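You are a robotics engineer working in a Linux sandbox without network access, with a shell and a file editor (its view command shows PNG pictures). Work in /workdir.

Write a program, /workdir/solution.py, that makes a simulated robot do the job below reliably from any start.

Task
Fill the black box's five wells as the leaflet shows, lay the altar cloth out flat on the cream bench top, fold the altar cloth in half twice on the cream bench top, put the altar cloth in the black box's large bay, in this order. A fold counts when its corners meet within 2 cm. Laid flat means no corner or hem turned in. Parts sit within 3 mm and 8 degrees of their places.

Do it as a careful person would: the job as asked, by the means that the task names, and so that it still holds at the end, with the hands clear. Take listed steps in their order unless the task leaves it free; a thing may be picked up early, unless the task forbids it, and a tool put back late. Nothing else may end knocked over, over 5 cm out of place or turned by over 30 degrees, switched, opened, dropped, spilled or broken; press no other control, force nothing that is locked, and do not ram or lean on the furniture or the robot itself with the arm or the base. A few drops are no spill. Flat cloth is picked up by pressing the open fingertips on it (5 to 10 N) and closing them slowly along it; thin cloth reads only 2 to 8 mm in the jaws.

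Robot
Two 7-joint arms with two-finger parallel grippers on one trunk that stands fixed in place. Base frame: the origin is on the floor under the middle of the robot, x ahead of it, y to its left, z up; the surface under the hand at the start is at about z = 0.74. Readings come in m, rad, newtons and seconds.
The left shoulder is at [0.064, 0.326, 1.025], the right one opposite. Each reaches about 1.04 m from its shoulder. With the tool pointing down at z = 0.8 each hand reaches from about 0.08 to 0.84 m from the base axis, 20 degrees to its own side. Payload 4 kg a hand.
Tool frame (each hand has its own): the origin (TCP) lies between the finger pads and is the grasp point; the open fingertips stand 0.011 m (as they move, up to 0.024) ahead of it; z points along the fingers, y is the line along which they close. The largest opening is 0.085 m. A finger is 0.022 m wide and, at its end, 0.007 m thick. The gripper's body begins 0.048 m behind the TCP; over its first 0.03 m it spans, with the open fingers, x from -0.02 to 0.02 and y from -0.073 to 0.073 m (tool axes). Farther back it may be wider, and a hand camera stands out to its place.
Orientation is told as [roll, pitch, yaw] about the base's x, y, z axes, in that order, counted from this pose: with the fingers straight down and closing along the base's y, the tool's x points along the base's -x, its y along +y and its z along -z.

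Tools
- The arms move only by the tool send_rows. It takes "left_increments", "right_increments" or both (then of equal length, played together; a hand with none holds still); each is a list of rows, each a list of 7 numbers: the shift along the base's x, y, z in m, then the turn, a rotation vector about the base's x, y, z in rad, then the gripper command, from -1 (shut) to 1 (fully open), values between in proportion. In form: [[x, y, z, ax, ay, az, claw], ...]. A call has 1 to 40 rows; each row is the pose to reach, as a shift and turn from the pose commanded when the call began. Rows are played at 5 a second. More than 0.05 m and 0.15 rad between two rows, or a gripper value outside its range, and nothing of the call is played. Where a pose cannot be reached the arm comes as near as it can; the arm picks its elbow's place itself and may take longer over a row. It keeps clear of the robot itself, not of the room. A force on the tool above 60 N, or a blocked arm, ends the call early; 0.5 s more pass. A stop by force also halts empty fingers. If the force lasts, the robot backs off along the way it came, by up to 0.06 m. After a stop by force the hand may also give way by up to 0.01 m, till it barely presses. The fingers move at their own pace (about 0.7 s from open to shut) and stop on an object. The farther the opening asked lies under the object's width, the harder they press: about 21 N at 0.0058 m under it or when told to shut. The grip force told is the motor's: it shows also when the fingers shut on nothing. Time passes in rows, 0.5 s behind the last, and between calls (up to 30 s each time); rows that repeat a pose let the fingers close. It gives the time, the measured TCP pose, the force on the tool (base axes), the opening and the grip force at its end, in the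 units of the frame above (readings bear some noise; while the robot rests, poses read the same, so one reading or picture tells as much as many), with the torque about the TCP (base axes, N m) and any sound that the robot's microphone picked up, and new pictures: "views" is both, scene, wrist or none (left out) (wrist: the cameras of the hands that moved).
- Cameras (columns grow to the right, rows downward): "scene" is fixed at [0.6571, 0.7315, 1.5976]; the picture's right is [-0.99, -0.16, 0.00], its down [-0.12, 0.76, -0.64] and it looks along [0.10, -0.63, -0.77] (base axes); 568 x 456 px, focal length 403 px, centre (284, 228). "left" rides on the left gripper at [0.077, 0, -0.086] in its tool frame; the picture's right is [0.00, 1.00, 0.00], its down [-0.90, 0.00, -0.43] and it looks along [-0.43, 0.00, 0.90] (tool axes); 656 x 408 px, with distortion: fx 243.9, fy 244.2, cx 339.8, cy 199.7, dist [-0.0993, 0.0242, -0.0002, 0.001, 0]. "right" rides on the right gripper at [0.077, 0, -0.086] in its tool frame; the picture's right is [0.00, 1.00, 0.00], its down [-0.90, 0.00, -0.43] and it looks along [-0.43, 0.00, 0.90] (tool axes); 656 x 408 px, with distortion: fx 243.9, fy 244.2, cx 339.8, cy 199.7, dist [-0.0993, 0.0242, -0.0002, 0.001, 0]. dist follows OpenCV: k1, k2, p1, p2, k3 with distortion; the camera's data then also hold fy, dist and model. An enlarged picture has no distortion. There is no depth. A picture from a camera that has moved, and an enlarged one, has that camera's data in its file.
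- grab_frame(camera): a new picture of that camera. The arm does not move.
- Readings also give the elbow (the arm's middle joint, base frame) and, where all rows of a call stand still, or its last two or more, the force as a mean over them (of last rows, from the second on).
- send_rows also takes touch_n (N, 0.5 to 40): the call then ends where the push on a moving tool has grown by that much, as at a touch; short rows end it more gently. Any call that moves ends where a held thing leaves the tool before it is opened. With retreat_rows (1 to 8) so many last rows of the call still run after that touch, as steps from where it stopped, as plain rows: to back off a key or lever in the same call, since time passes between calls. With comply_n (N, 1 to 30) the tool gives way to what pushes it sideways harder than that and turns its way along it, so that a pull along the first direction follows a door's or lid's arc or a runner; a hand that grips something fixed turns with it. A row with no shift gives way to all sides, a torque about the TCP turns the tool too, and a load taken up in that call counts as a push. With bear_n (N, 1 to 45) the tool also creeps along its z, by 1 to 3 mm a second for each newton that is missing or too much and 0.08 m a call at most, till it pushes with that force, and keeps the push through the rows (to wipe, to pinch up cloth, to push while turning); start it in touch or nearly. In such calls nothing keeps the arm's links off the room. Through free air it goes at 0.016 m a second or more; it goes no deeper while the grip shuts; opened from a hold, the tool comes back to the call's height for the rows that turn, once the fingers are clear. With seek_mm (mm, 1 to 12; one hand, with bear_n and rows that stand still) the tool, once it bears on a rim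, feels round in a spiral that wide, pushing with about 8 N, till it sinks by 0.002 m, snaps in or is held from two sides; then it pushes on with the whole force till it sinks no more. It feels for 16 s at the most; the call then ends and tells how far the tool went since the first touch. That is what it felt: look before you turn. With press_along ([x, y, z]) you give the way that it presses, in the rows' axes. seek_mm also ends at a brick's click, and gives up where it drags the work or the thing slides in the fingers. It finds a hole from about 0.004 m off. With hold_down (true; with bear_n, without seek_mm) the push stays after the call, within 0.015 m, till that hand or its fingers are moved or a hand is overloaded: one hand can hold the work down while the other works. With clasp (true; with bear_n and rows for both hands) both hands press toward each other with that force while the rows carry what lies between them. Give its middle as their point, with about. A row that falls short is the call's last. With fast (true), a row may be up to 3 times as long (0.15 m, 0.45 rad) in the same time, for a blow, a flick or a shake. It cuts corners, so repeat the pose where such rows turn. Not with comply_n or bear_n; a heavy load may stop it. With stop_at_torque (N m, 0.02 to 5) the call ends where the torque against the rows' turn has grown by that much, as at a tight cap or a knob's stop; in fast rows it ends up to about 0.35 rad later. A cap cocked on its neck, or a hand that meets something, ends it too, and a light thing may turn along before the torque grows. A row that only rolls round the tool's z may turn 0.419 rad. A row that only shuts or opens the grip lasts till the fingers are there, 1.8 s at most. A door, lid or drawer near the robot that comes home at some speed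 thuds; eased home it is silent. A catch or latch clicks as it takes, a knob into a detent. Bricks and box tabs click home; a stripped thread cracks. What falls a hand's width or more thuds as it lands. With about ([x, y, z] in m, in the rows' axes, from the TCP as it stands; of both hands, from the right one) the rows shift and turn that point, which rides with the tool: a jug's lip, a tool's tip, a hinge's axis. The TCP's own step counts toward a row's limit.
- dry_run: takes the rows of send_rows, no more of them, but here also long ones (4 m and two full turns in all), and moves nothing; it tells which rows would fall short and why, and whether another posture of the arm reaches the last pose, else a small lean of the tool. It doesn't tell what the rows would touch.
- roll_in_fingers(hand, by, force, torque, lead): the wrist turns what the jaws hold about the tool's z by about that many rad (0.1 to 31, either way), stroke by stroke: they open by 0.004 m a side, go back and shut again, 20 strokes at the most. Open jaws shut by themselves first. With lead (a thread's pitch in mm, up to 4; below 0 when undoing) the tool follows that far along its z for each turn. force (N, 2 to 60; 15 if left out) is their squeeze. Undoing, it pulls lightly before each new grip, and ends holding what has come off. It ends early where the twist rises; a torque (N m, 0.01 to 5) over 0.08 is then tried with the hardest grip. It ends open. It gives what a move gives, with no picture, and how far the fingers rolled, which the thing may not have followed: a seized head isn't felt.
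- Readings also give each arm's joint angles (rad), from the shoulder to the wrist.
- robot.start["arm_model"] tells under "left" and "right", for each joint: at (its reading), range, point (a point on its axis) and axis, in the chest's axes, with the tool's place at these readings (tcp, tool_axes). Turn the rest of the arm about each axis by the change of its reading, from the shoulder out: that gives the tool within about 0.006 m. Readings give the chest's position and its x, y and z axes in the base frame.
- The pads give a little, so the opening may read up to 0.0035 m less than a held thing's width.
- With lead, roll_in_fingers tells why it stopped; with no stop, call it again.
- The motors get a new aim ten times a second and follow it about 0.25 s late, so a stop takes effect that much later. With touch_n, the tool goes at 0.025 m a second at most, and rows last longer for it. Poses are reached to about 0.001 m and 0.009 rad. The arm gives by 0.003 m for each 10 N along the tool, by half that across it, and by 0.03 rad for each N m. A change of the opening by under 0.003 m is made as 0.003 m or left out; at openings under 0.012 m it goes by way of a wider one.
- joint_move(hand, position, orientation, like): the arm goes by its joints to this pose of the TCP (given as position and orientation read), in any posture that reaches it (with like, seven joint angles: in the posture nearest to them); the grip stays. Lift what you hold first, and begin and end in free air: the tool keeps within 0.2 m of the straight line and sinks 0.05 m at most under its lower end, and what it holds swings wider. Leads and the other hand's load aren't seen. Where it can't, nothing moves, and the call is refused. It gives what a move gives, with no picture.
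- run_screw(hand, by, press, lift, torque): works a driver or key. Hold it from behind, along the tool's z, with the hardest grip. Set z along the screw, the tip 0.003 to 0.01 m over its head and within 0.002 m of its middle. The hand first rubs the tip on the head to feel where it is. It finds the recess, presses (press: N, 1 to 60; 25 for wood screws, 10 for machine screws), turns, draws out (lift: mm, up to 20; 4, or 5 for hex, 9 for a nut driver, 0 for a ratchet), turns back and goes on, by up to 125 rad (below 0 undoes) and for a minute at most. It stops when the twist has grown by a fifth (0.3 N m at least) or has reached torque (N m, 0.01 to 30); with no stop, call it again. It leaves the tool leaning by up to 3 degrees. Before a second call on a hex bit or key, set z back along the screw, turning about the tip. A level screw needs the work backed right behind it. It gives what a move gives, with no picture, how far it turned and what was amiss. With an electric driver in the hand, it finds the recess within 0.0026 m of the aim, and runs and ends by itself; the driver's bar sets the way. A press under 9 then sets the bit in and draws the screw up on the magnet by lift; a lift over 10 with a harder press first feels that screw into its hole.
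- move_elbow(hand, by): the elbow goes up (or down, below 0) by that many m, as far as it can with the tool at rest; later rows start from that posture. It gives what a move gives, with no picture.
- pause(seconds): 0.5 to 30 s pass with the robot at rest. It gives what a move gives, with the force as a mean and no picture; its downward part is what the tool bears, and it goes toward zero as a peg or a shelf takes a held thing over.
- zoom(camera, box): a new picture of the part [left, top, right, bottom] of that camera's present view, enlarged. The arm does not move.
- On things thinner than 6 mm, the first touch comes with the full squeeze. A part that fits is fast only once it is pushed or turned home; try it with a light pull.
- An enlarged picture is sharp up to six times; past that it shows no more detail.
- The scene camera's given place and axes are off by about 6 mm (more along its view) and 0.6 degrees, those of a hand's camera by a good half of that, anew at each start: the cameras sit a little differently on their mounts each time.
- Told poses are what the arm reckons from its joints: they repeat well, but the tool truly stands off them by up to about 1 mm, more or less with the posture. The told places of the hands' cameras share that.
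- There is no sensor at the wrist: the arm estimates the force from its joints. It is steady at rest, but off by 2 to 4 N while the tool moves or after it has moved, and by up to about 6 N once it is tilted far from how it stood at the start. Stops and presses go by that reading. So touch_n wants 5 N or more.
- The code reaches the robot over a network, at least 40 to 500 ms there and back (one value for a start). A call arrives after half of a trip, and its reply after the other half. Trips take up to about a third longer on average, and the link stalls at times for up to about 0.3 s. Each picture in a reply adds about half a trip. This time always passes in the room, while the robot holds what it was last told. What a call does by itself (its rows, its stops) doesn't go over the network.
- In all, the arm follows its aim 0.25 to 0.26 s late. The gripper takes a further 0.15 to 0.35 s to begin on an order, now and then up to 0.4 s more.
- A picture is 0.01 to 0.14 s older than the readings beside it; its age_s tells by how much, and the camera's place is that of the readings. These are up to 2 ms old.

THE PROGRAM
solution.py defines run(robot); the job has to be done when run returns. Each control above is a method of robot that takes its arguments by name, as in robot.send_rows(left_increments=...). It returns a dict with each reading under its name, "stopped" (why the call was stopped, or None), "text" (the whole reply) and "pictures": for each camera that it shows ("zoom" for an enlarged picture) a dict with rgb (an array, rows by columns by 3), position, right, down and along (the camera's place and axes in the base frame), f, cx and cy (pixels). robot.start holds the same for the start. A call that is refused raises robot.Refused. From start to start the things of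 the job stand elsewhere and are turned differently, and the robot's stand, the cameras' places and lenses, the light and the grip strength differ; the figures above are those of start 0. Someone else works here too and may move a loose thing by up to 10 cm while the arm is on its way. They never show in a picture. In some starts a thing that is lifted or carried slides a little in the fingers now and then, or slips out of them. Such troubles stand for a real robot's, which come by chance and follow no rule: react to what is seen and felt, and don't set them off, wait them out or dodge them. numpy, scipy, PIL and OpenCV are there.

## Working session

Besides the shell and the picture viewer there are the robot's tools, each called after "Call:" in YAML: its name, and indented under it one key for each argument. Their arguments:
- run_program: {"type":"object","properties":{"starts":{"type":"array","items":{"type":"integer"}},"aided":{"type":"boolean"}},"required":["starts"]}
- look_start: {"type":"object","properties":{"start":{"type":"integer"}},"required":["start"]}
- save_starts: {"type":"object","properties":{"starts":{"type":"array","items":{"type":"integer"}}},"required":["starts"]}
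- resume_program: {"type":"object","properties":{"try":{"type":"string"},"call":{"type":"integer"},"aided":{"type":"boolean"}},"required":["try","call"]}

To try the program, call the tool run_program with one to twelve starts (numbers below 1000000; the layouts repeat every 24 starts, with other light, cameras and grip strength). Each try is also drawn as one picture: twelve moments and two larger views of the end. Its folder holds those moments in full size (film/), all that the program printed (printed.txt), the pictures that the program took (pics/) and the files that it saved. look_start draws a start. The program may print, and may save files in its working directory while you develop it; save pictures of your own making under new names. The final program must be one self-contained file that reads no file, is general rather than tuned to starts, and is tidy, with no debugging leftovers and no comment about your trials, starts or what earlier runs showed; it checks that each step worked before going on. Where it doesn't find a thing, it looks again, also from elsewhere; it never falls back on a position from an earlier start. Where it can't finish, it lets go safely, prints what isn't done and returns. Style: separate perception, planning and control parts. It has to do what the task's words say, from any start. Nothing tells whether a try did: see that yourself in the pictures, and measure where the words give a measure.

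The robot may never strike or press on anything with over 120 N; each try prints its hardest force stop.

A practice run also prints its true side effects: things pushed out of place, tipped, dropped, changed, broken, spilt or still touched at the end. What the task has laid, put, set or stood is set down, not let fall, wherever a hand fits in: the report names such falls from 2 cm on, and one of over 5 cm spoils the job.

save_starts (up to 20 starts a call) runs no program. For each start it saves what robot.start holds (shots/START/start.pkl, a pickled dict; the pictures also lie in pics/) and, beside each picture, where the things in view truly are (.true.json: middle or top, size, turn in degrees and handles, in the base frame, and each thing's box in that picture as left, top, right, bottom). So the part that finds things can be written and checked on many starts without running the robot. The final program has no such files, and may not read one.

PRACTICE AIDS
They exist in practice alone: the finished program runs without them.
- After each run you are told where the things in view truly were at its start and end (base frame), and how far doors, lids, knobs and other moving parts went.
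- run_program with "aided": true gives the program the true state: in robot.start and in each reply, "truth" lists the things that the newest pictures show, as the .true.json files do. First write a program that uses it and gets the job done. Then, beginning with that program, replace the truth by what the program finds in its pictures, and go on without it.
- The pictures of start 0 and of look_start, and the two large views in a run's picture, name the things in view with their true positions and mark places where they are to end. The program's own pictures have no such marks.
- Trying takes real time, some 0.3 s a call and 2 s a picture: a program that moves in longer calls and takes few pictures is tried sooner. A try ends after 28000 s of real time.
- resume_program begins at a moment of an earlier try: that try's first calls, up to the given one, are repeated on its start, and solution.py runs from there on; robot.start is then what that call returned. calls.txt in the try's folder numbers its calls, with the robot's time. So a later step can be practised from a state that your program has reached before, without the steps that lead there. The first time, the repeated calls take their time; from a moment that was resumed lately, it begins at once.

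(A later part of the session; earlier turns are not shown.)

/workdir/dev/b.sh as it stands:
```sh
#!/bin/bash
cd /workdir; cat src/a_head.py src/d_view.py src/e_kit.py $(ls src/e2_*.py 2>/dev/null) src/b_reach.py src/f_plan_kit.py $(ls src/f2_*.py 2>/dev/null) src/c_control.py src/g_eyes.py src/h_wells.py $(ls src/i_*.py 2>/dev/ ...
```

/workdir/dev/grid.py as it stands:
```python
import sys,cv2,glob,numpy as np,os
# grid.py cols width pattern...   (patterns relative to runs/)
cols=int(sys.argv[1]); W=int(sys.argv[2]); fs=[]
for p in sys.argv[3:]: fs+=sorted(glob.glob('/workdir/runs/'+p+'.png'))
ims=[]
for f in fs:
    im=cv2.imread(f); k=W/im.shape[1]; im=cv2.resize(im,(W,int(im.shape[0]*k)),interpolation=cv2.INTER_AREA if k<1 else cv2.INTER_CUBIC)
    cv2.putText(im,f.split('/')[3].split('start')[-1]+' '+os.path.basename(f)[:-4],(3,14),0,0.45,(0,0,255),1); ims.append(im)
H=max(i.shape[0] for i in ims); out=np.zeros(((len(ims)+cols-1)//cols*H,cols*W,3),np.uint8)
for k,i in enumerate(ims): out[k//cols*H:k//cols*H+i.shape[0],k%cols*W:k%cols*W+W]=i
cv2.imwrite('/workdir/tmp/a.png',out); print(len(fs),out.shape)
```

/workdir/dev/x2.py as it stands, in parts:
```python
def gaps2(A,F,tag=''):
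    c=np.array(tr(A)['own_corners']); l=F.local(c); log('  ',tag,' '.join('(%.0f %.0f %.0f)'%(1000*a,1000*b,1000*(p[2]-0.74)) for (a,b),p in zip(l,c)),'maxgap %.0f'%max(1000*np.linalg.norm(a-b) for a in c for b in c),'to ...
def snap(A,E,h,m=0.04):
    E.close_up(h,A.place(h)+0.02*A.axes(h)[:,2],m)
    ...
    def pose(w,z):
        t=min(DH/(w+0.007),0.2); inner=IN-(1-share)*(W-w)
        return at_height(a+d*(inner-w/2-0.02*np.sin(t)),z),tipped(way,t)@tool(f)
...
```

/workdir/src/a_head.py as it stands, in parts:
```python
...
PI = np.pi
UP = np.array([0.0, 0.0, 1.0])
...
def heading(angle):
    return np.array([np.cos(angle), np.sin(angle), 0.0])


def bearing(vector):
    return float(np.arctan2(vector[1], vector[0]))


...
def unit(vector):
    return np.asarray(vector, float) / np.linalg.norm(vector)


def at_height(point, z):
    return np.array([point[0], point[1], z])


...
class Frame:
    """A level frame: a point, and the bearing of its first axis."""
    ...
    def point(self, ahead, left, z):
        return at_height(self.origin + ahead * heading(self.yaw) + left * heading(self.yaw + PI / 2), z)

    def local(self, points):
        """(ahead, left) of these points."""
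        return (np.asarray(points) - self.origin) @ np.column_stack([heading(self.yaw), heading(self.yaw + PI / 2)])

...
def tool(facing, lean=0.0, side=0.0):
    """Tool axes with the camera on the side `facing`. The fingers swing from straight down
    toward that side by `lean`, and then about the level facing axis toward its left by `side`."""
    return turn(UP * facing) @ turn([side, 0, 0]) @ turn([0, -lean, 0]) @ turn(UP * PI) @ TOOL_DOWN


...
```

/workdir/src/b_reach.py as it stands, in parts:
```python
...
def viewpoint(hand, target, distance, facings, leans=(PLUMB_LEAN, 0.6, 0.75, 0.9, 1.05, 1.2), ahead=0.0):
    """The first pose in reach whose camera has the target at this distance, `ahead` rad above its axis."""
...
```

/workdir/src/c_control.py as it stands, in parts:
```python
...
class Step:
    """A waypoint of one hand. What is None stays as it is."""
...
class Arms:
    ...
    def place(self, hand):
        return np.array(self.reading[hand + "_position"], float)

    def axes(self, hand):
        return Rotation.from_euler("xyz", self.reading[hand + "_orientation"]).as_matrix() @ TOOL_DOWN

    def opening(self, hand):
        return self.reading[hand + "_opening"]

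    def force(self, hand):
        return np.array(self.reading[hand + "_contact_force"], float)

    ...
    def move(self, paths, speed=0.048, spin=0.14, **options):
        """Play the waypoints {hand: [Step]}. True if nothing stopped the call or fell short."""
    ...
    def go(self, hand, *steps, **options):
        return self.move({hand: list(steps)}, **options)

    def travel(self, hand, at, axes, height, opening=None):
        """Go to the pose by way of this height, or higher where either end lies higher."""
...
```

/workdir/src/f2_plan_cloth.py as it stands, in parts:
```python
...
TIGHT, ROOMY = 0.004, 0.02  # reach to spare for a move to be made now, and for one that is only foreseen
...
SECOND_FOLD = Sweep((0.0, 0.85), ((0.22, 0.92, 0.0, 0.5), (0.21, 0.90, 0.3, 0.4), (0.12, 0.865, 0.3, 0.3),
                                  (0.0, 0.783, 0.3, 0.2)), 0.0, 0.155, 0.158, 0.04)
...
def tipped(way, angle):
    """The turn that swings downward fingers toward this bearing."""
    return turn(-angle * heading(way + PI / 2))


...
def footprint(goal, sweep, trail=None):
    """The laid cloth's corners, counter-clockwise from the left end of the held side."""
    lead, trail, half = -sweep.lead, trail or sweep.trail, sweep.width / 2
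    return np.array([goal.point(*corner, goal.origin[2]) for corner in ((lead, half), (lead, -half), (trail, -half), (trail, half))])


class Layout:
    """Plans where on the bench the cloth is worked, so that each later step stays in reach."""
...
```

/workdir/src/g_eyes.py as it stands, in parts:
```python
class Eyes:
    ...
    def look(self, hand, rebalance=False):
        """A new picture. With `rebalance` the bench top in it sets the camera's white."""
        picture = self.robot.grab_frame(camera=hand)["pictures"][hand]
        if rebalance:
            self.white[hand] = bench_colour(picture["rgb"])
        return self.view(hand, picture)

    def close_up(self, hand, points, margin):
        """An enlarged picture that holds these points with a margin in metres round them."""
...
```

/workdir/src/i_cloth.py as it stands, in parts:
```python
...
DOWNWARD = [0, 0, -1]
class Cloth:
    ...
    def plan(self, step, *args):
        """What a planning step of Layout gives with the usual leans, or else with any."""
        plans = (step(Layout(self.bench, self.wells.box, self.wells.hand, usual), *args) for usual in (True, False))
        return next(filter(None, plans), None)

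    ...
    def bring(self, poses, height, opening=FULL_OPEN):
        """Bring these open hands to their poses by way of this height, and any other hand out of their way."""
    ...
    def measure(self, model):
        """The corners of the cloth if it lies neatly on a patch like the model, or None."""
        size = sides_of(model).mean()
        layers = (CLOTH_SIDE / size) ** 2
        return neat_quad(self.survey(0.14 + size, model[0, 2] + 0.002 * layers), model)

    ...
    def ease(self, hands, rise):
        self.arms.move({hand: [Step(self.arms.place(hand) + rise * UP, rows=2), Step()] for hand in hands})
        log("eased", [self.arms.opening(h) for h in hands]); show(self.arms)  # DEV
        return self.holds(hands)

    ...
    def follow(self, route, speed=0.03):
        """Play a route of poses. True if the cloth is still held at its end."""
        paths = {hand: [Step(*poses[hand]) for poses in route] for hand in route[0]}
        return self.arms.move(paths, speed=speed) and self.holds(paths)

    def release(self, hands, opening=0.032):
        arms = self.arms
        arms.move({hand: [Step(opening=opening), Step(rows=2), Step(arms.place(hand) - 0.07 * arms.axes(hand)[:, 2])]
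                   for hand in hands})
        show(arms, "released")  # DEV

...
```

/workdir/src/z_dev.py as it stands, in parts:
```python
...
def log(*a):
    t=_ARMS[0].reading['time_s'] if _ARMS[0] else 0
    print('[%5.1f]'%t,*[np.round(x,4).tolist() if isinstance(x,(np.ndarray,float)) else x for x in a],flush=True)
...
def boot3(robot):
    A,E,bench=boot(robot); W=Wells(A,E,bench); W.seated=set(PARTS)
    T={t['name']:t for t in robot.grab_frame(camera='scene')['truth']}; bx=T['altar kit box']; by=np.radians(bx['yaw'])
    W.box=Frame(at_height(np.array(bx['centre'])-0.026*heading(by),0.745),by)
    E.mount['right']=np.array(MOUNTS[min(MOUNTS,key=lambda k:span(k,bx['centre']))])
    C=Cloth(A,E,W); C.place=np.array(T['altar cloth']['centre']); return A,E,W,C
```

View /workdir/tmp/a.png

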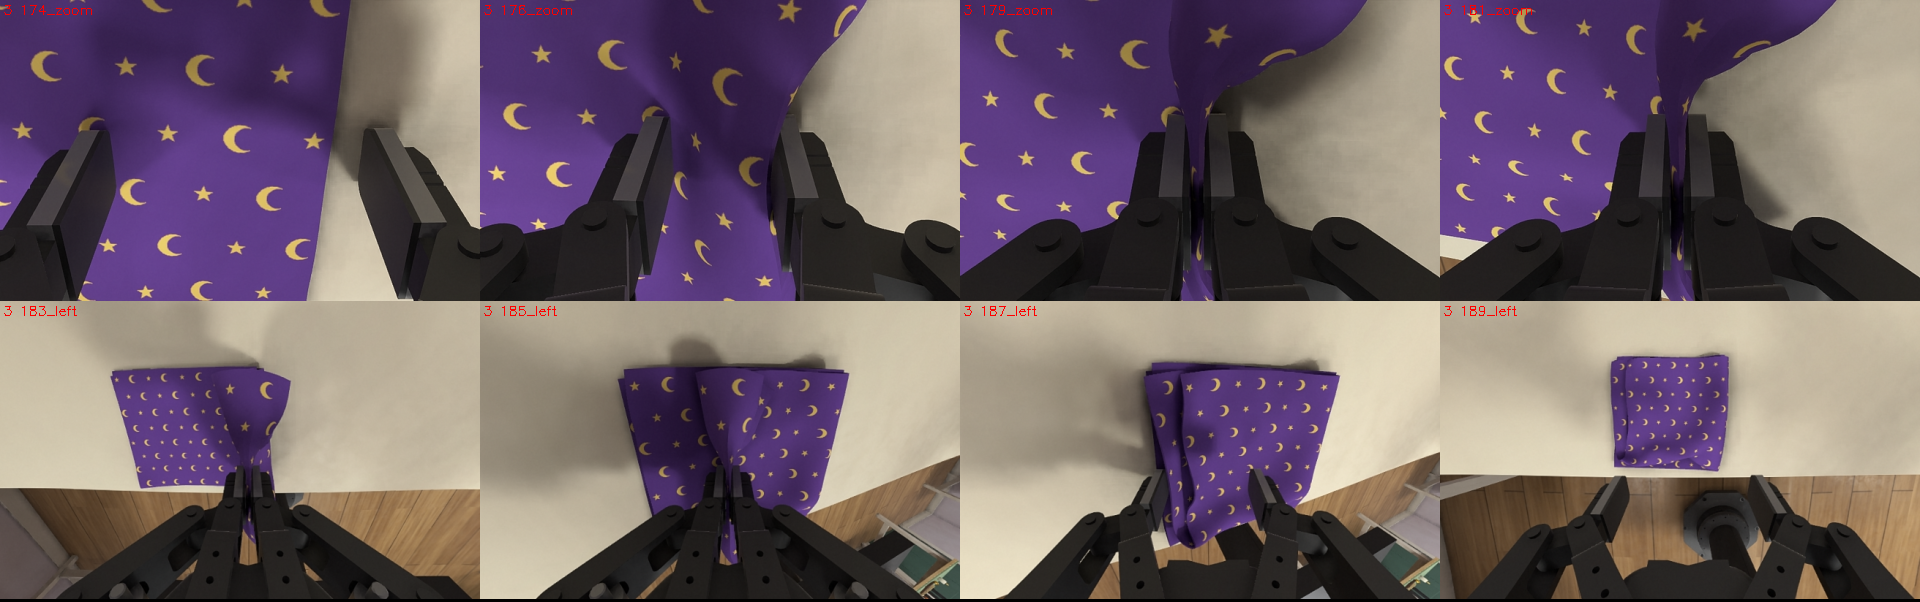

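```bash
cd /workdir; tail -24 runs/051_start3/calls.txt | tr '\n' ';'; cat >> dev/x2.py <<'EOF'
def side(A,E,p):
    A.travel('right',*viewpoint('right',p,0.25,(0.9,),leans=(1.2,1.3,1.05)),0.86,0.085); E.close_up('right',p,0.1)
def nudge(A,E,C,h,p,v,F,Fr,w=0.0):
    ax=tool(0.0,0.1)
    A.travel(h,at_height(p,0.80),ax,0.82,w); A.go(h,Step(at_height(p,0.785)),Step(at_height(p,0.76)),touch_n=5); log('touch',A.place(h)[2],A.force(h))
    A.go(h,Step(rows=2),Step(A.place(h)+v,rows=3),Step(),bear_n=F,press_along=DOWNWARD); gaps2(A,Fr,'slid')
    A.go(h,Step(A.place(h)+0.04*UP,rows=3),Step(rows=2)); gaps2(A,Fr,'left')
EOF
cat > dev/e48.py <<'EOF'
Q=np.array([[0.559,0.2917,.743],[0.5598,-0.0244,.743],[0.7187,-0.028,.743],[0.7139,0.2908,.743]])
def run(robot):
    A,E,W,C=boot3(robot); h='left'
    a,b=(Q[1]+Q[2])/2,(Q[3]+Q[0])/2; Fr=Frame(b,bearing(b-a)); gaps2(A,Fr,'start')
    p=np.array([0.64,0.21,0.75]); E.close_up(h,p,0.1)
    nudge(A,E,C,h,Fr.point(-0.05,-0.05,0),0.012*heading(Fr.yaw),4,Fr)
    nudge(A,E,C,h,Fr.point(-0.09,-0.05,0),0.012*heading(Fr.yaw),4,Fr)
    A.go(h,Step(Fr.point(-0.08,0.06,0.89),tool(0,0.3),0.085)); E.close_up(h,p,0.1)
    log('real',_time.time()-_T0)
EOF
cat dev/x2.py dev/e48.py > dev/t.py; dev/b.sh t
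```

```text
130 234.8 s grab_frame;131 235.2 s zoom;132 236.4 s pause;133 238.1 s send_rows;134 238.5 s grab_frame;135 242.4 s send_rows;136 243.5 s send_rows;137 245.1 s send_rows;138 246.5 s send_rows;139 246.7 s zoom;140 249.4 s send_rows;141 249.6 s zoom;142 252.3 s send_rows;143 252.4 s zoom;144 253.9 s send_rows;145 254.0 s zoom;146 256.2 s send_rows;147 256.4 s grab_frame;148 258.7 s send_rows;149 258.9 s grab_frame;150 260.6 s send_rows;151 260.8 s grab_frame;152 263.0 s send_rows;153 263.2 s grab_frame;
```

Call:
resume_program:
  try: "051_start3"
  call: 153
  aided: true

```text
start 3: the program ran to its end; ended at 283 s after 14 calls; force stops 0; side effects: none; picture: runs/052_start3/film.png
truly, at the start (base frame, m): altar kit box middle [0.769, -0.378, 0.757], turned -93.0 degrees; votive candle middle [0.592, -0.322, 0.769], turned -90.0 degrees; moon oil bottle middle [0.654, -0.118, 0.779], turned -130.0 degrees; rose salt jar middle [0.582, -0.438, 0.771], turned -107.0 degrees; jade point middle [0.616, -0.261, 0.776], turned -88.0 degrees; incense tube middle [0.617, -0.381, 0.772], turned -115.0 degrees; altar cloth middle [0.727, 0.349, 0.761], its own corners [[0.628, 0.423, 0.742], [0.646, 0.276, 0.741], [0.698, 0.228, 0.741], [0.849, 0.38, 0.741]], 33% lying open; cream bench top top [0.9, 0.05, 0.74], turned -180.0 degrees; black box's large bay top [0.77, -0.352, 0.744], turned 177.0 degrees
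truly, at the end (base frame, m): altar kit box middle [0.769, -0.377, 0.757], turned -93.0 degrees; votive candle middle [0.844, -0.486, 0.781], turned -90.0 degrees; moon oil bottle middle [0.802, -0.483, 0.791], turned -128.0 degrees; rose salt jar middle [0.761, -0.481, 0.783], turned -107.0 degrees; jade point middle [0.721, -0.479, 0.788], turned -63.0 degrees; incense tube middle [0.681, -0.477, 0.784], turned -115.0 degrees; altar cloth middle [0.637, 0.238, 0.746], its own corners [[0.703, 0.322, 0.741], [0.702, 0.301, 0.746], [0.7, 0.324, 0.744], [0.708, 0.318, 0.741]], 27% lying open; cream bench top top [0.9, 0.05, 0.74], turned -180.0 degrees; black box's large bay top [0.771, -0.351, 0.744], turned 177.0 degrees
[265.4]    start (6 -76 1) (-16 -72 6) (8 -73 5) (1 -81 1) maxgap 24 top 0.774
[270.2] touch 0.7687 [-1.0, 0.3, 4.1]
[272.0]    slid (18 -73 1) (-3 -71 6) (20 -70 4) (14 -78 1) maxgap 23 top 0.774
[273.7]    left (18 -73 1) (-3 -71 6) (20 -70 4) (14 -78 1) maxgap 23 top 0.774
[277.8] touch 0.7684 [-0.3, 0.1, 2.9]
[279.7]    slid (29 -67 1) (8 -67 6) (31 -64 4) (26 -72 1) maxgap 23 top 0.774
[281.4]    left (30 -67 1) (9 -66 6) (32 -64 4) (26 -72 1) maxgap 23 top 0.774
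[282.8] real 152.831
```

```bash
cd /workdir; python3 dev/grid.py 2 800 '052_start3/pics/1[89]*zoom' '052_start3/pics/2*zoom'
```

```text
2 (502, 1600, 3)
```

View /workdir/tmp/a.png

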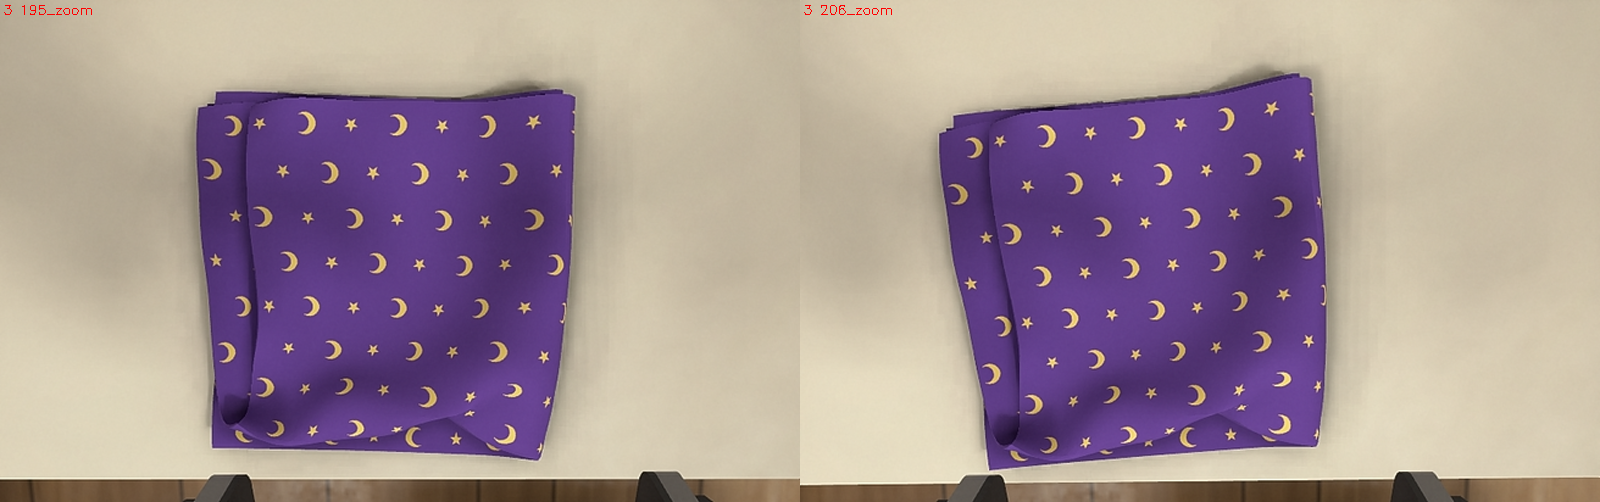

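```bash
cd /workdir; cat >> dev/x2.py <<'EOF'
def wide(A,E,C,h,m,way,W=0.075,F=12,mid=0.016,rise=0.003,pics=True,f=None,lean=0.0):
    Fr=Frame(m,way)
    if f is None: f=way-PI/2 if np.cos(way-PI/2)>0 else way+PI/2
    ax=tool(f,lean); C.bring({h:(at_height(m,0.82),ax)},0.85,W)
    A.go(h,Step(at_height(m,0.772))); A.go(h,Step(at_height(m,0.745)),touch_n=6)
    A.go(h,Step(rows=3),Step(opening=mid,rows=int((W-mid)/0.007)),Step(),bear_n=F,press_along=DOWNWARD)
    log('gathered',Fr.local(A.place(h)),A.place(h)[2],A.opening(h),A.force(h)); pics and snap(A,E,h,0.05); gaps2(A,Fr,'gathered')
    A.go(h,Step(A.place(h)+rise*UP,opening=0.0,rows=3),Step(rows=2)); log('closed',A.opening(h),A.force(h)); pics and snap(A,E,h,0.05); gaps2(A,Fr,'closed')
    return Fr
def hang(A,E,C,h,Fr,pics=True,sign=1,tilt=0.3):
    ax=A.axes(h); P=lambda s,z:Fr.point(sign*s,0,z); way=Fr.yaw+(PI if sign<0 else 0)
    A.go(h,Step(P(0,0.83)),speed=0.025); gaps2(A,Fr,'up'); pics and E.look(h)
    A.go(h,Step(P(0,0.915)),speed=0.025); log('hang',A.opening(h)); gaps2(A,Fr,'hang'); pics and E.look(h)
    A.go(h,Step(P(0.01,0.893),tipped(way,-tilt)@ax),Step(P(0.08,0.855)),speed=0.02); gaps2(A,Fr,'half'); pics and E.look(h)
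    A.go(h,Step(P(0.19,0.785)),speed=0.02); log('down',A.opening(h)); gaps2(A,Fr,'down'); pics and E.look(h)
    A.go(h,Step(opening=0.04,rows=3),Step()); gaps2(A,Fr,'opened')
    A.go(h,Step(A.place(h)+0.02*heading(way)+0.05*UP,rows=3),Step(P(0.12,0.89)-0.06*unit(at_height(ax[:,0],0)),tool(bearing(ax[:,0]),0.3),0.085)); E.close_up(h,P(0.12,0.75),0.12); gaps2(A,Fr,'end')
EOF
cat > dev/e49.py <<'EOF'
Q=np.array([[0.559,0.2917,.743],[0.5598,-0.0244,.743],[0.7187,-0.028,.743],[0.7139,0.2908,.743]])
def run(robot):
    A,E,W,C=boot3(robot); h='left'
    a,b=(Q[1]+Q[2])/2,(Q[3]+Q[0])/2
    Fr=wide(A,E,C,h,(a+b)/2,bearing(b-a))
    hang(A,E,C,h,Fr)
    log('real',_time.time()-_T0)
EOF
cat dev/x2.py dev/e49.py > dev/t.py; dev/b.sh t
```

```text
(no output)
```

Call:
resume_program:
  try: "049_start3"
  call: 131
  aided: true

```text
start 3: the program ran to its end; ended at 267 s after 21 calls; force stops 0; side effects: none; picture: runs/053_start3/film.png
truly, at the start (base frame, m): altar kit box middle [0.769, -0.378, 0.757], turned -93.0 degrees; votive candle middle [0.592, -0.322, 0.769], turned -90.0 degrees; moon oil bottle middle [0.654, -0.118, 0.779], turned -130.0 degrees; rose salt jar middle [0.582, -0.438, 0.771], turned -107.0 degrees; jade point middle [0.616, -0.261, 0.776], turned -88.0 degrees; incense tube middle [0.617, -0.381, 0.772], turned -115.0 degrees; altar cloth middle [0.727, 0.349, 0.761], its own corners [[0.628, 0.423, 0.742], [0.646, 0.276, 0.741], [0.698, 0.228, 0.741], [0.849, 0.38, 0.741]], 33% lying open; cream bench top top [0.9, 0.05, 0.74], turned -180.0 degrees; black box's large bay top [0.77, -0.352, 0.744], turned 177.0 degrees
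truly, at the end (base frame, m): altar kit box middle [0.769, -0.377, 0.757], turned -93.0 degrees; votive candle middle [0.844, -0.486, 0.781], turned -90.0 degrees; moon oil bottle middle [0.802, -0.483, 0.791], turned -128.0 degrees; rose salt jar middle [0.761, -0.481, 0.783], turned -107.0 degrees; jade point middle [0.721, -0.479, 0.788], turned -63.0 degrees; incense tube middle [0.681, -0.477, 0.784], turned -115.0 degrees; altar cloth middle [0.634, 0.271, 0.752], its own corners [[0.683, 0.19, 0.741], [0.698, 0.191, 0.745], [0.699, 0.176, 0.746], [0.702, 0.23, 0.743]], 29% lying open; cream bench top top [0.9, 0.05, 0.74], turned -180.0 degrees; black box's large bay top [0.771, -0.351, 0.744], turned 177.0 degrees
[250.6] gathered [-0.002, -0.0018] 0.7657 0.016 [1.2, -2.7, 12.1]
[250.6]    gathered (135 -70 1) (-136 -73 7) (-138 -72 9) (125 -77 1) maxgap 273 top 0.777
[253.0] closed 0.0031 [-0.9, -1.0, 10.7]
[253.0]    closed (136 -69 3) (-134 -75 7) (-136 -74 9) (118 -79 1) maxgap 272 top 0.784
[254.6]    up (118 -56 4) (-107 -68 7) (-110 -68 9) (94 -67 1) maxgap 228 top 0.832
[256.3] hang 0.0031
[256.3]    hang (14 -42 1) (-1 -49 4) (-16 -51 5) (14 -46 35) maxgap 43 top 0.919
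[258.7]    half (12 -40 1) (13 -55 2) (-23 -48 1) (50 -55 1) maxgap 73 top 0.859
[261.0] down 0.0031
[261.0]    down (57 -46 1) (58 -61 4) (43 -63 5) (97 -65 3) maxgap 54 top 0.791
[263.6]    opened (57 -46 1) (58 -61 5) (43 -62 6) (97 -65 3) maxgap 54 top 0.784
[266.6]    end (57 -46 1) (58 -61 5) (43 -62 6) (97 -65 3) maxgap 54 top 0.779
[266.6] real 157.6232
```

```bash
cd /workdir; python3 dev/grid.py 4 480 '053_start3/pics/1[789]*[tm]'
```

```text
7 (602, 1920, 3)
```

View /workdir/tmp/a.png

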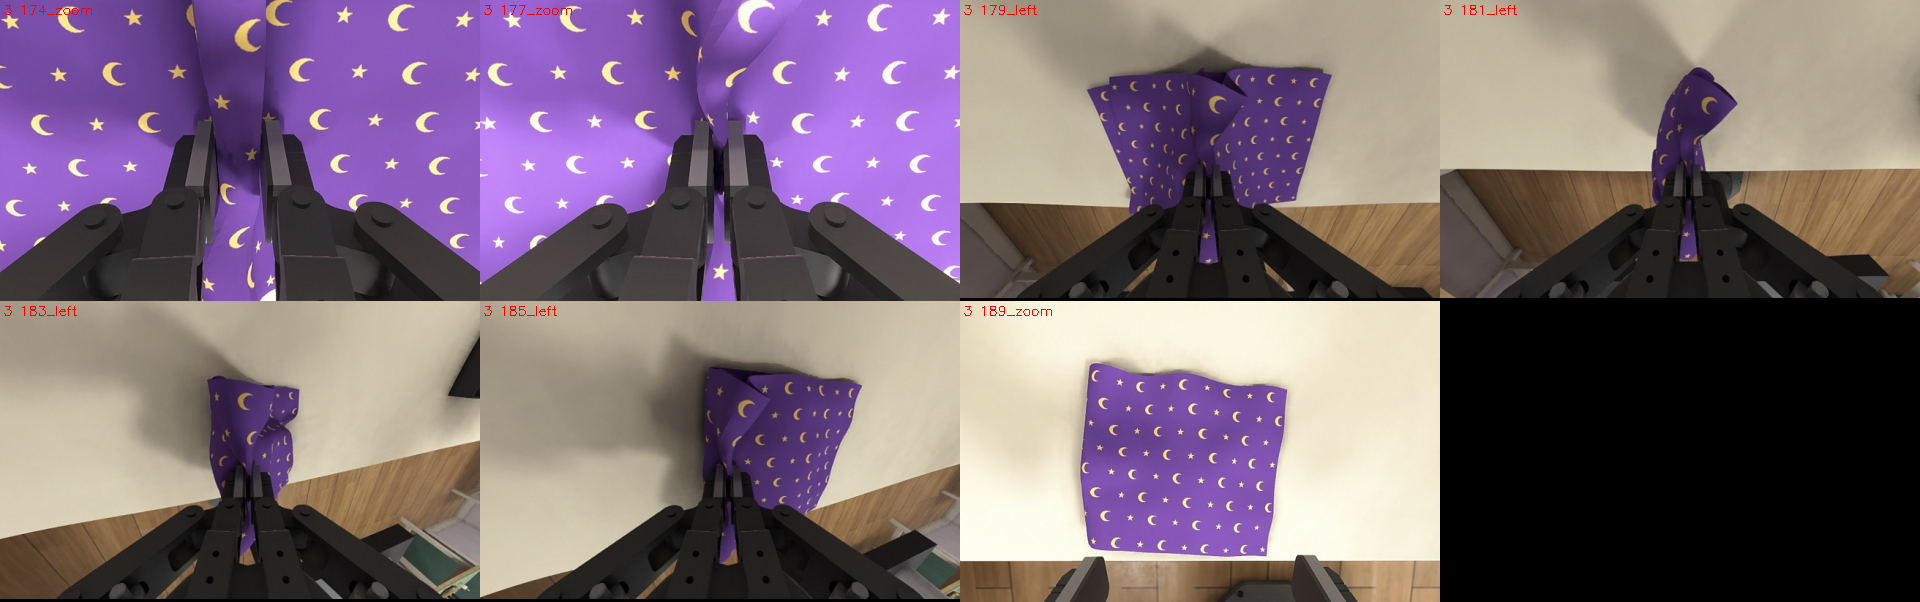

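```bash
cd /workdir; cat > dev/e50.py <<'EOF'
Q=np.array([[0.559,0.2917,.743],[0.5598,-0.0244,.743],[0.7187,-0.028,.743],[0.7139,0.2908,.743]])
def run(robot):
    A,E,W,C=boot3(robot); h='left'
    a,b=(Q[1]+Q[2])/2,(Q[3]+Q[0])/2; Fr=Frame(b,bearing(b-a)); d=heading(Fr.yaw); gaps2(A,Fr,'start')
    p=np.array([0.66,0.18,0.76])
    A.travel('right',*viewpoint('right',p,0.27,(1.2,),leans=(1.2,1.3,1.05)),0.86,0.085); E.close_up('right',p,0.09); snap(A,E,h,0.09)
    for w in (0.012,0.025,0.04):
        A.go(h,Step(opening=w,rows=2),Step()); gaps2(A,Fr,'open %.3f'%w); snap(A,E,h,0.09)
    for k in range(3):
        A.go(h,Step(A.place(h)+0.012*UP+0.008*d,rows=2)); gaps2(A,Fr,'up'); snap(A,E,h,0.09)
    A.go(h,Step(A.place(h)+0.03*UP+0.02*d,rows=2)); gaps2(A,Fr,'up'); E.close_up('right',p,0.09)
    log('real',_time.time()-_T0)
EOF
cat dev/x2.py dev/e50.py > dev/t.py; dev/b.sh t
```

```text
(no output)
```

Call:
resume_program:
  try: "051_start3"
  call: 149
  aided: true

```text
start 3: the program ran to its end; ended at 278 s after 20 calls; force stops 0; side effects: none; picture: runs/054_start3/film.png
truly, at the start (base frame, m): altar kit box middle [0.769, -0.378, 0.757], turned -93.0 degrees; votive candle middle [0.592, -0.322, 0.769], turned -90.0 degrees; moon oil bottle middle [0.654, -0.118, 0.779], turned -130.0 degrees; rose salt jar middle [0.582, -0.438, 0.771], turned -107.0 degrees; jade point middle [0.616, -0.261, 0.776], turned -88.0 degrees; incense tube middle [0.617, -0.381, 0.772], turned -115.0 degrees; altar cloth middle [0.727, 0.349, 0.761], its own corners [[0.628, 0.423, 0.742], [0.646, 0.276, 0.741], [0.698, 0.228, 0.741], [0.849, 0.38, 0.741]], 33% lying open; cream bench top top [0.9, 0.05, 0.74], turned -180.0 degrees; black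 box's large bay top [0.77, -0.352, 0.744], turned 177.0 degrees
truly, at the end (base frame, m): altar kit box middle [0.769, -0.377, 0.757], turned -93.0 degrees; votive candle middle [0.844, -0.486, 0.781], turned -90.0 degrees; moon oil bottle middle [0.802, -0.483, 0.791], turned -128.0 degrees; rose salt jar middle [0.761, -0.481, 0.783], turned -107.0 degrees; jade point middle [0.721, -0.479, 0.788], turned -63.0 degrees; incense tube middle [0.681, -0.477, 0.784], turned -115.0 degrees; altar cloth middle [0.639, 0.216, 0.746], its own corners [[0.71, 0.295, 0.741], [0.708, 0.272, 0.746], [0.707, 0.296, 0.743], [0.715, 0.29, 0.742]], 28% lying open; cream bench top top [0.9, 0.05, 0.74], turned -180.0 degrees; black box's large bay top [0.771, -0.351, 0.744], turned 177.0 degrees
[261.1]    start (3 -74 1) (-80 -65 33) (-73 -73 30) (-2 -78 1) maxgap 89 top 0.785
[268.3]    open 0.012 (3 -74 1) (-69 -65 41) (-60 -77 32) (-2 -78 1) maxgap 83 top 0.787
[270.1]    open 0.025 (3 -74 1) (-50 -66 41) (-47 -78 27) (-2 -78 1) maxgap 67 top 0.787
[272.1]    open 0.040 (3 -74 1) (-36 -65 35) (-36 -76 27) (-2 -78 1) maxgap 52 top 0.785
[273.6]    up (3 -74 1) (-33 -65 31) (-33 -76 24) (-2 -78 1) maxgap 48 top 0.784
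[274.9]    up (3 -74 1) (-20 -71 6) (4 -71 3) (-2 -79 1) maxgap 24 top 0.774
[276.4]    up (3 -74 1) (-20 -71 6) (4 -71 3) (-2 -79 2) maxgap 24 top 0.774
[277.7]    up (3 -74 1) (-20 -71 6) (4 -71 3) (-2 -79 2) maxgap 24 top 0.774
[277.7] real 181.9573
```

```bash
cd /workdir; python3 dev/grid.py 3 600 '054_start3/pics/19*zoom' '054_start3/pics/2*zoom'
```

```text
9 (1128, 1800, 3)
```

View /workdir/tmp/a.png

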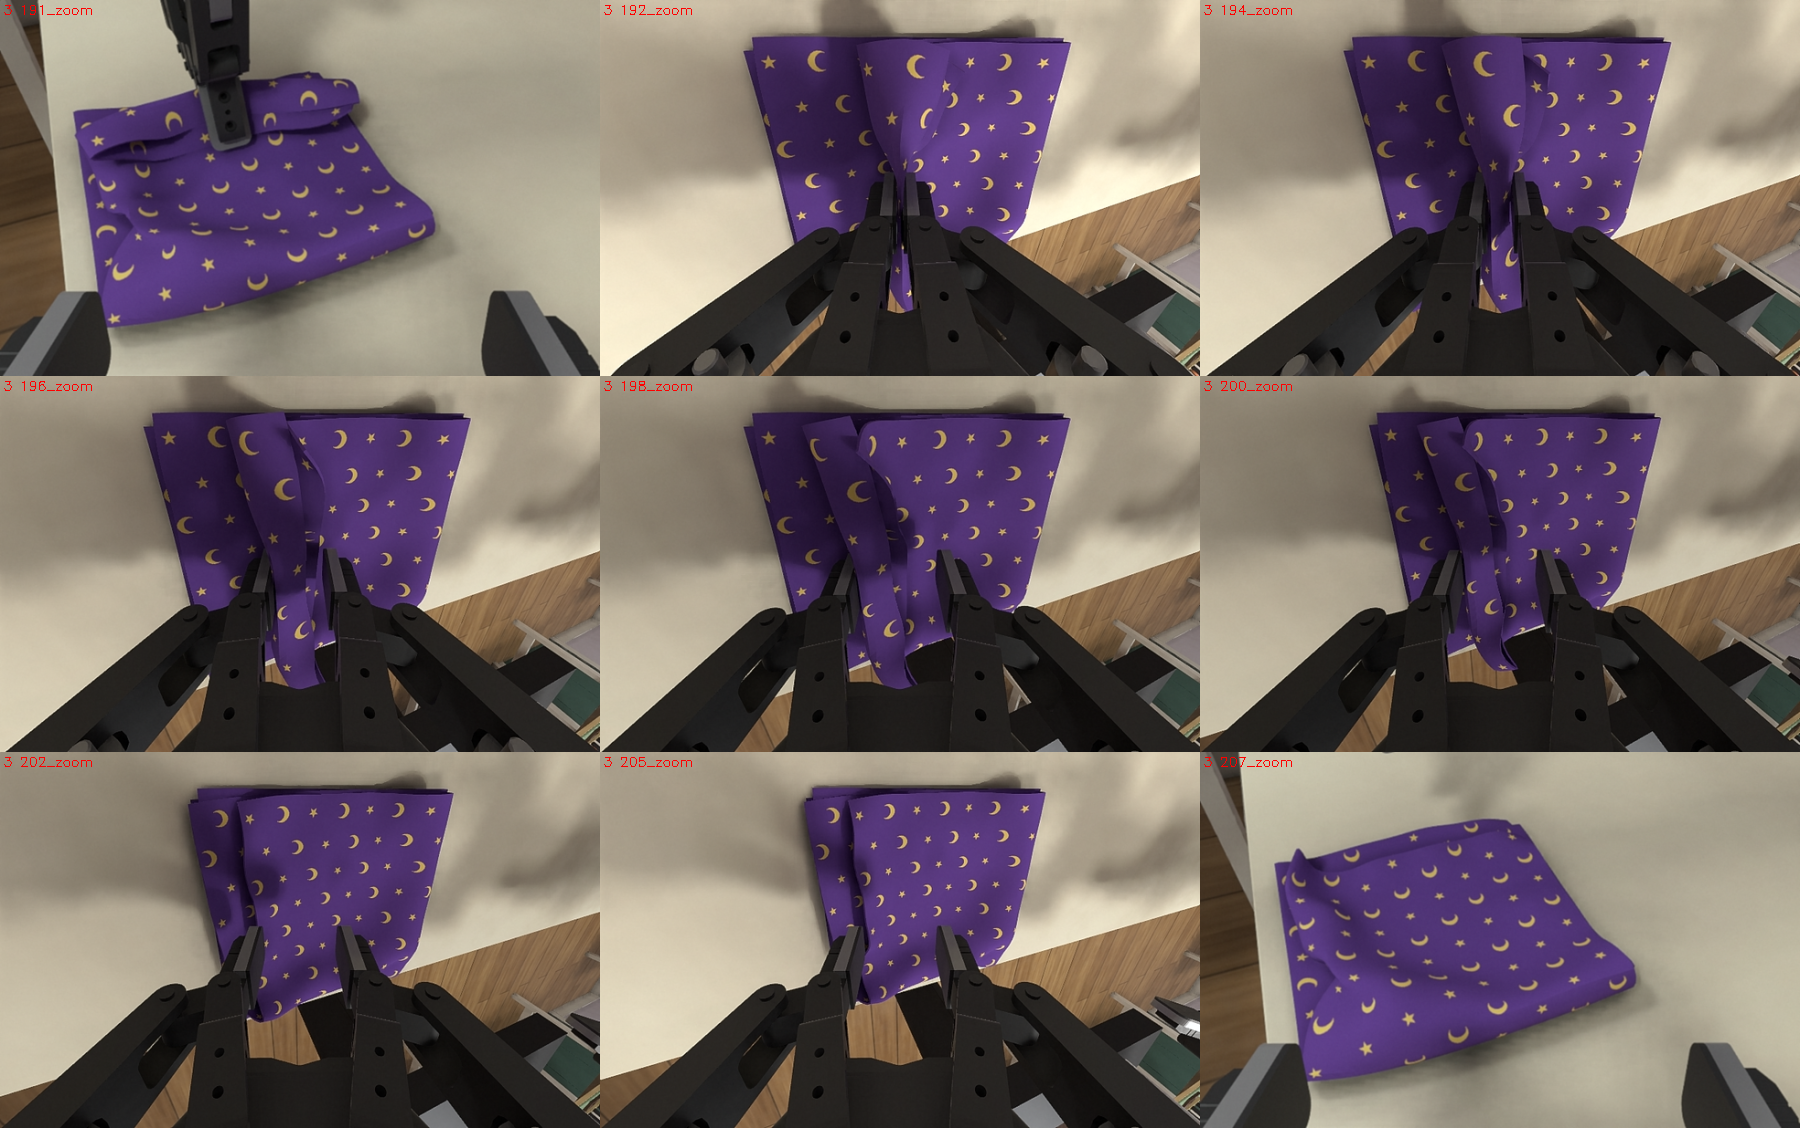

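```bash
cd /workdir; cat >> dev/x2.py <<'EOF'
def draw(A,E,C,h,p,v,Fr,W=0.03,F=6,f=0.0):
    ax=tool(f,0.0)
    A.travel(h,at_height(p,0.79),ax,0.82,W); A.go(h,Step(at_height(p,0.755)),touch_n=5); log('touch',A.place(h)[2],A.force(h))
    A.go(h,Step(rows=2),Step(opening=0.0,rows=4),Step(),bear_n=F,press_along=DOWNWARD); gaps2(A,Fr,'pinched %.4f'%A.opening(h)); snap(A,E,h,0.09)
    A.go(h,Step(A.place(h)+0.015*UP,rows=2),Step(A.place(h)+0.015*UP+v,rows=3),Step(A.place(h)+0.005*UP+v,rows=2)); gaps2(A,Fr,'drawn'); snap(A,E,h,0.09)
    A.go(h,Step(opening=W,rows=2),Step(),Step(A.place(h)+0.05*UP,rows=3),Step(rows=2)); gaps2(A,Fr,'left')
EOF
cat > dev/e48.py <<'EOF'
Q=np.array([[0.559,0.2917,.743],[0.5598,-0.0244,.743],[0.7187,-0.028,.743],[0.7139,0.2908,.743]])
def run(robot):
    A,E,W,C=boot3(robot); h='left'
    a,b=(Q[1]+Q[2])/2,(Q[3]+Q[0])/2; Fr=Frame(b,bearing(b-a)); gaps2(A,Fr,'start')
    p=np.array([0.64,0.21,0.75])
    draw(A,E,C,h,Fr.point(-0.055,-0.035,0),0.012*heading(Fr.yaw),Fr)
    A.go(h,Step(Fr.point(-0.08,0.06,0.89),tool(0,0.3),0.085)); E.close_up(h,p,0.1)
    log('real',_time.time()-_T0)
EOF
cat dev/x2.py dev/e48.py > dev/t.py; dev/b.sh t
```

```text
(no output)
```

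Call:
resume_program:
  try: "051_start3"
  call: 153
  aided: true

```text
start 3: the program ran to its end; ended at 281 s after 12 calls; force stops 0; side effects: none; picture: runs/055_start3/film.png
truly, at the start (base frame, m): altar kit box middle [0.769, -0.378, 0.757], turned -93.0 degrees; votive candle middle [0.592, -0.322, 0.769], turned -90.0 degrees; moon oil bottle middle [0.654, -0.118, 0.779], turned -130.0 degrees; rose salt jar middle [0.582, -0.438, 0.771], turned -107.0 degrees; jade point middle [0.616, -0.261, 0.776], turned -88.0 degrees; incense tube middle [0.617, -0.381, 0.772], turned -115.0 degrees; altar cloth middle [0.727, 0.349, 0.761], its own corners [[0.628, 0.423, 0.742], [0.646, 0.276, 0.741], [0.698, 0.228, 0.741], [0.849, 0.38, 0.741]], 33% lying open; cream bench top top [0.9, 0.05, 0.74], turned -180.0 degrees; black box's large bay top [0.77, -0.352, 0.744], turned 177.0 degrees
truly, at the end (base frame, m): altar kit box middle [0.769, -0.377, 0.757], turned -93.0 degrees; votive candle middle [0.844, -0.486, 0.781], turned -90.0 degrees; moon oil bottle middle [0.802, -0.483, 0.791], turned -128.0 degrees; rose salt jar middle [0.761, -0.481, 0.783], turned -107.0 degrees; jade point middle [0.721, -0.479, 0.788], turned -63.0 degrees; incense tube middle [0.681, -0.477, 0.784], turned -115.0 degrees; altar cloth middle [0.638, 0.218, 0.746], its own corners [[0.714, 0.291, 0.741], [0.714, 0.271, 0.745], [0.711, 0.293, 0.744], [0.718, 0.286, 0.741]], 27% lying open; cream bench top top [0.9, 0.05, 0.74], turned -180.0 degrees; black box's large bay top [0.771, -0.351, 0.744], turned 177.0 degrees
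[265.4]    start (6 -76 1) (-16 -72 6) (8 -73 5) (1 -81 1) maxgap 24 top 0.774
[269.6] touch 0.7678 [-1.6, -0.3, 4.6]
[273.1]    pinched 0.0000 (-1 -77 1) (-23 -69 9) (1 -74 6) (-5 -82 1) maxgap 25 top 0.773
[275.4]    drawn (-1 -78 1) (-23 -72 7) (1 -75 4) (-6 -82 1) maxgap 24 top 0.773
[278.5]    left (-1 -78 1) (-21 -77 5) (1 -75 4) (-6 -82 1) maxgap 22 top 0.774
[280.6] real 71.5308
```

```bash
cd /workdir; python3 dev/grid.py 3 600 '055_start3/pics/19*zoom' '055_start3/pics/2*zoom'
```

```text
3 (376, 1800, 3)
```

View /workdir/tmp/a.png

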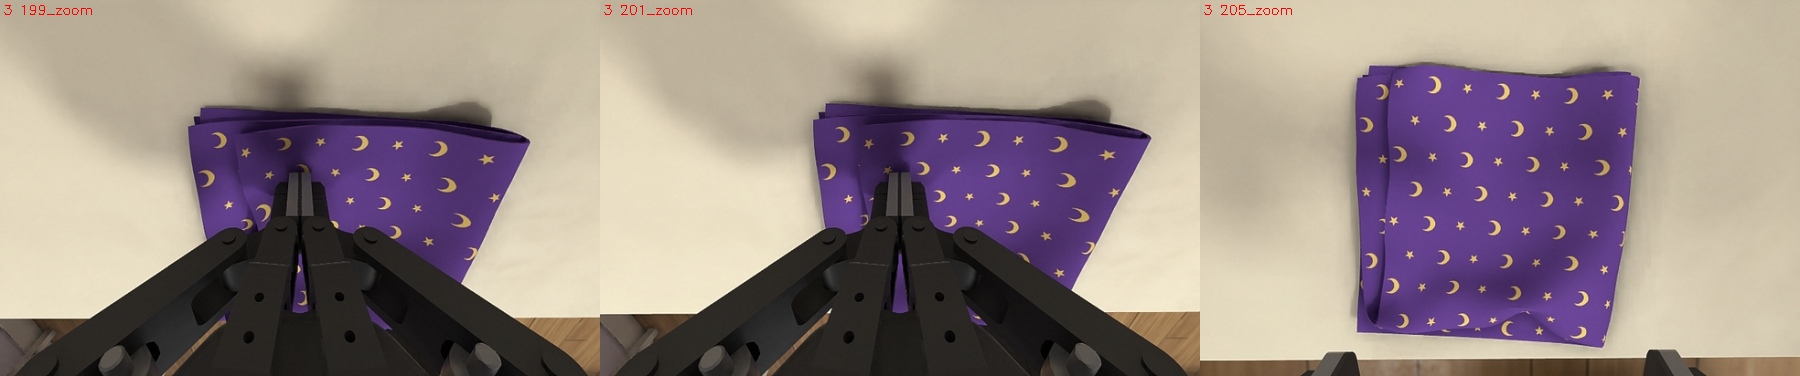

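```bash
cd /workdir; cat >> dev/x2.py <<'EOF'
def wide2(A,E,C,hold,W=0.065,F=10,pics=True,rate=0.007,end=0.0,rise=0.0):
    P=hold.pinches; Fr=hold.line
    C.bring({h:p.pose(0.82) for h,p in P.items()},0.85,W)
    A.move({h:[Step(p.pose(0.772)[0])] for h,p in P.items()}); A.move({h:[Step(p.pose(0.748)[0])] for h,p in P.items()},touch_n=6)
    A.move({h:[Step(rows=4),Step(opening=end,rows=int((W-end)/rate)),Step()] for h in P},bear_n=F,press_along=DOWNWARD)
    if end: gaps2(A,Fr,'gathered'); A.move({h:[Step(A.place(h)+rise*UP,opening=0.0,rows=3),Step(rows=2)] for h in P})
    log('closed',{h:(A.place(h)-p.pose()[0]).round(4).tolist()+[A.opening(h),A.force(h)[2]] for h,p in P.items()}); gaps2(A,Fr,'closed'); pics and [snap(A,E,h,0.07) for h in P]
    C.ease(P,0.01)
def lay2(A,E,C,hold,goal,route,pics=True):
    Fr=goal; P=hold.pinches
    C.follow(route[:-3],0.04); log([A.opening(h) for h in P]); gaps2(A,Fr,'hang'); pics and [E.look(h) for h in P]
    C.follow(route[-3:]); gaps2(A,Fr,'laid'); pics and [E.look(h) for h in P]
    C.release(P,0.04); gaps2(A,Fr,'end'); C.place=footprint(goal,SECOND_FOLD).mean(0); C.measure(footprint(goal,SECOND_FOLD))
EOF
cat > dev/e49.py <<'EOF'
Q=np.array([[0.559,0.2917,.743],[0.5598,-0.0244,.743],[0.7187,-0.028,.743],[0.7139,0.2908,.743]])
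def run(robot):
    A,E,W,C=boot3(robot)
    hold,goal,route=C.plan(Layout.second_fold,Q,TIGHT); log(hold,goal)
    wide2(A,E,C,hold); lay2(A,E,C,hold,goal,route)
    log('real',_time.time()-_T0)
EOF
cat dev/x2.py dev/e49.py > dev/t.py; dev/b.sh t
```

```text
(no output)
```

Call:
resume_program:
  try: "049_start3"
  call: 131
  aided: true

```text
start 3: the program ran to its end; ended at 276 s after 20 calls; force stops 0; side effects: none; picture: runs/056_start3/film.png
truly, at the start (base frame, m): altar kit box middle [0.769, -0.378, 0.757], turned -93.0 degrees; votive candle middle [0.592, -0.322, 0.769], turned -90.0 degrees; moon oil bottle middle [0.654, -0.118, 0.779], turned -130.0 degrees; rose salt jar middle [0.582, -0.438, 0.771], turned -107.0 degrees; jade point middle [0.616, -0.261, 0.776], turned -88.0 degrees; incense tube middle [0.617, -0.381, 0.772], turned -115.0 degrees; altar cloth middle [0.727, 0.349, 0.761], its own corners [[0.628, 0.423, 0.742], [0.646, 0.276, 0.741], [0.698, 0.228, 0.741], [0.849, 0.38, 0.741]], 33% lying open; cream bench top top [0.9, 0.05, 0.74], turned -180.0 degrees; black box's large bay top [0.77, -0.352, 0.744], turned 177.0 degrees
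truly, at the end (base frame, m): altar kit box middle [0.769, -0.377, 0.757], turned -93.0 degrees; votive candle middle [0.844, -0.486, 0.781], turned -90.0 degrees; moon oil bottle middle [0.802, -0.483, 0.791], turned -128.0 degrees; rose salt jar middle [0.761, -0.481, 0.783], turned -107.0 degrees; jade point middle [0.721, -0.479, 0.788], turned -63.0 degrees; incense tube middle [0.681, -0.477, 0.784], turned -115.0 degrees; altar cloth middle [0.649, -0.009, 0.747], its own corners [[0.719, 0.018, 0.741], [0.74, 0.033, 0.754], [0.718, 0.075, 0.742], [0.704, 0.074, 0.741]], 30% lying open; cream bench top top [0.9, 0.05, 0.74], turned -180.0 degrees; black box's large bay top [0.771, -0.351, 0.744], turned 177.0 degrees
[238.1] Hold(pinches={'right': Pinch(point=array([0.57735513, 0.13039221, 0.743     ]), facing=-0.014339361280590435, lean=np.float64(0.5)), 'left': Pinch(point=array([0.69625904, 0.12868709, 0.743     ]), facing=-0.014339361280590879, lean=np.float64(-0.08))}, line=Frame(origin=array([0.63780698, 0.12952531, 0.743     ]), yaw=-1.5851356880754868)) Frame(origin=array([5.80000000e-01, 5.55111512e-16, 7.40000000e-01]), yaw=np.float64(0.0))
[257.8] closed {'right': [0.001, 0.0018, 0.003, 0.0066, np.float64(9.4)], 'left': [0.0022, -0.0008, 0.0014, 0.0023, np.float64(10.2)]}
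[257.8]    closed (-140 77 1) (130 80 7) (130 81 9) (-136 78 2) maxgap 270 top 0.767
[260.2] eased [0.0031, 0.0023]
[260.2]  open 0.43 top 0.77 (0.694 0.272 0.741) (0.717 -0.002 0.747) (0.718 -0.002 0.749) (0.696 0.267 0.742) 01:275 02:275 03:5 12:2 13:270 23:270
[265.3] [0.0031, 0.0023]
[265.3]    hang (163 9 1) (194 37 1) (256 76 27) (209 69 23) maxgap 118 top 0.918
[268.9]    laid (139 18 1) (159 33 15) (138 75 2) (124 74 1) maxgap 58 top 0.779
[271.6] released open 0.3 top 0.77 (0.719 0.018 0.741) (0.740 0.033 0.754) (0.718 0.075 0.742) (0.704 0.074 0.741) 01:29 02:57 03:58 12:49 13:56 23:14
[271.6]    end (139 18 1) (160 33 14) (138 75 2) (124 74 1) maxgap 58 top 0.77
[275.7] survey [0.6482, -0.005, 0.7482] area 0.2787 sure 1.0
[275.7]  open 0.3 top 0.77 (0.719 0.018 0.741) (0.740 0.033 0.754) (0.718 0.075 0.742) (0.704 0.074 0.741) 01:29 02:57 03:58 12:49 13:56 23:14
[275.7] neat? [0.1531, 0.1548, 0.1842, 0.16] 0.0245 [[0.5623, 0.0753], [0.5651, -0.0778], [0.7166, -0.1099], [0.7223, 0.0742]]
[275.7] real 193.9912
```

```bash
cd /workdir; python3 dev/grid.py 4 480 '056_start3/pics/1[789]*[tm]'
```

```text
8 (602, 1920, 3)
```

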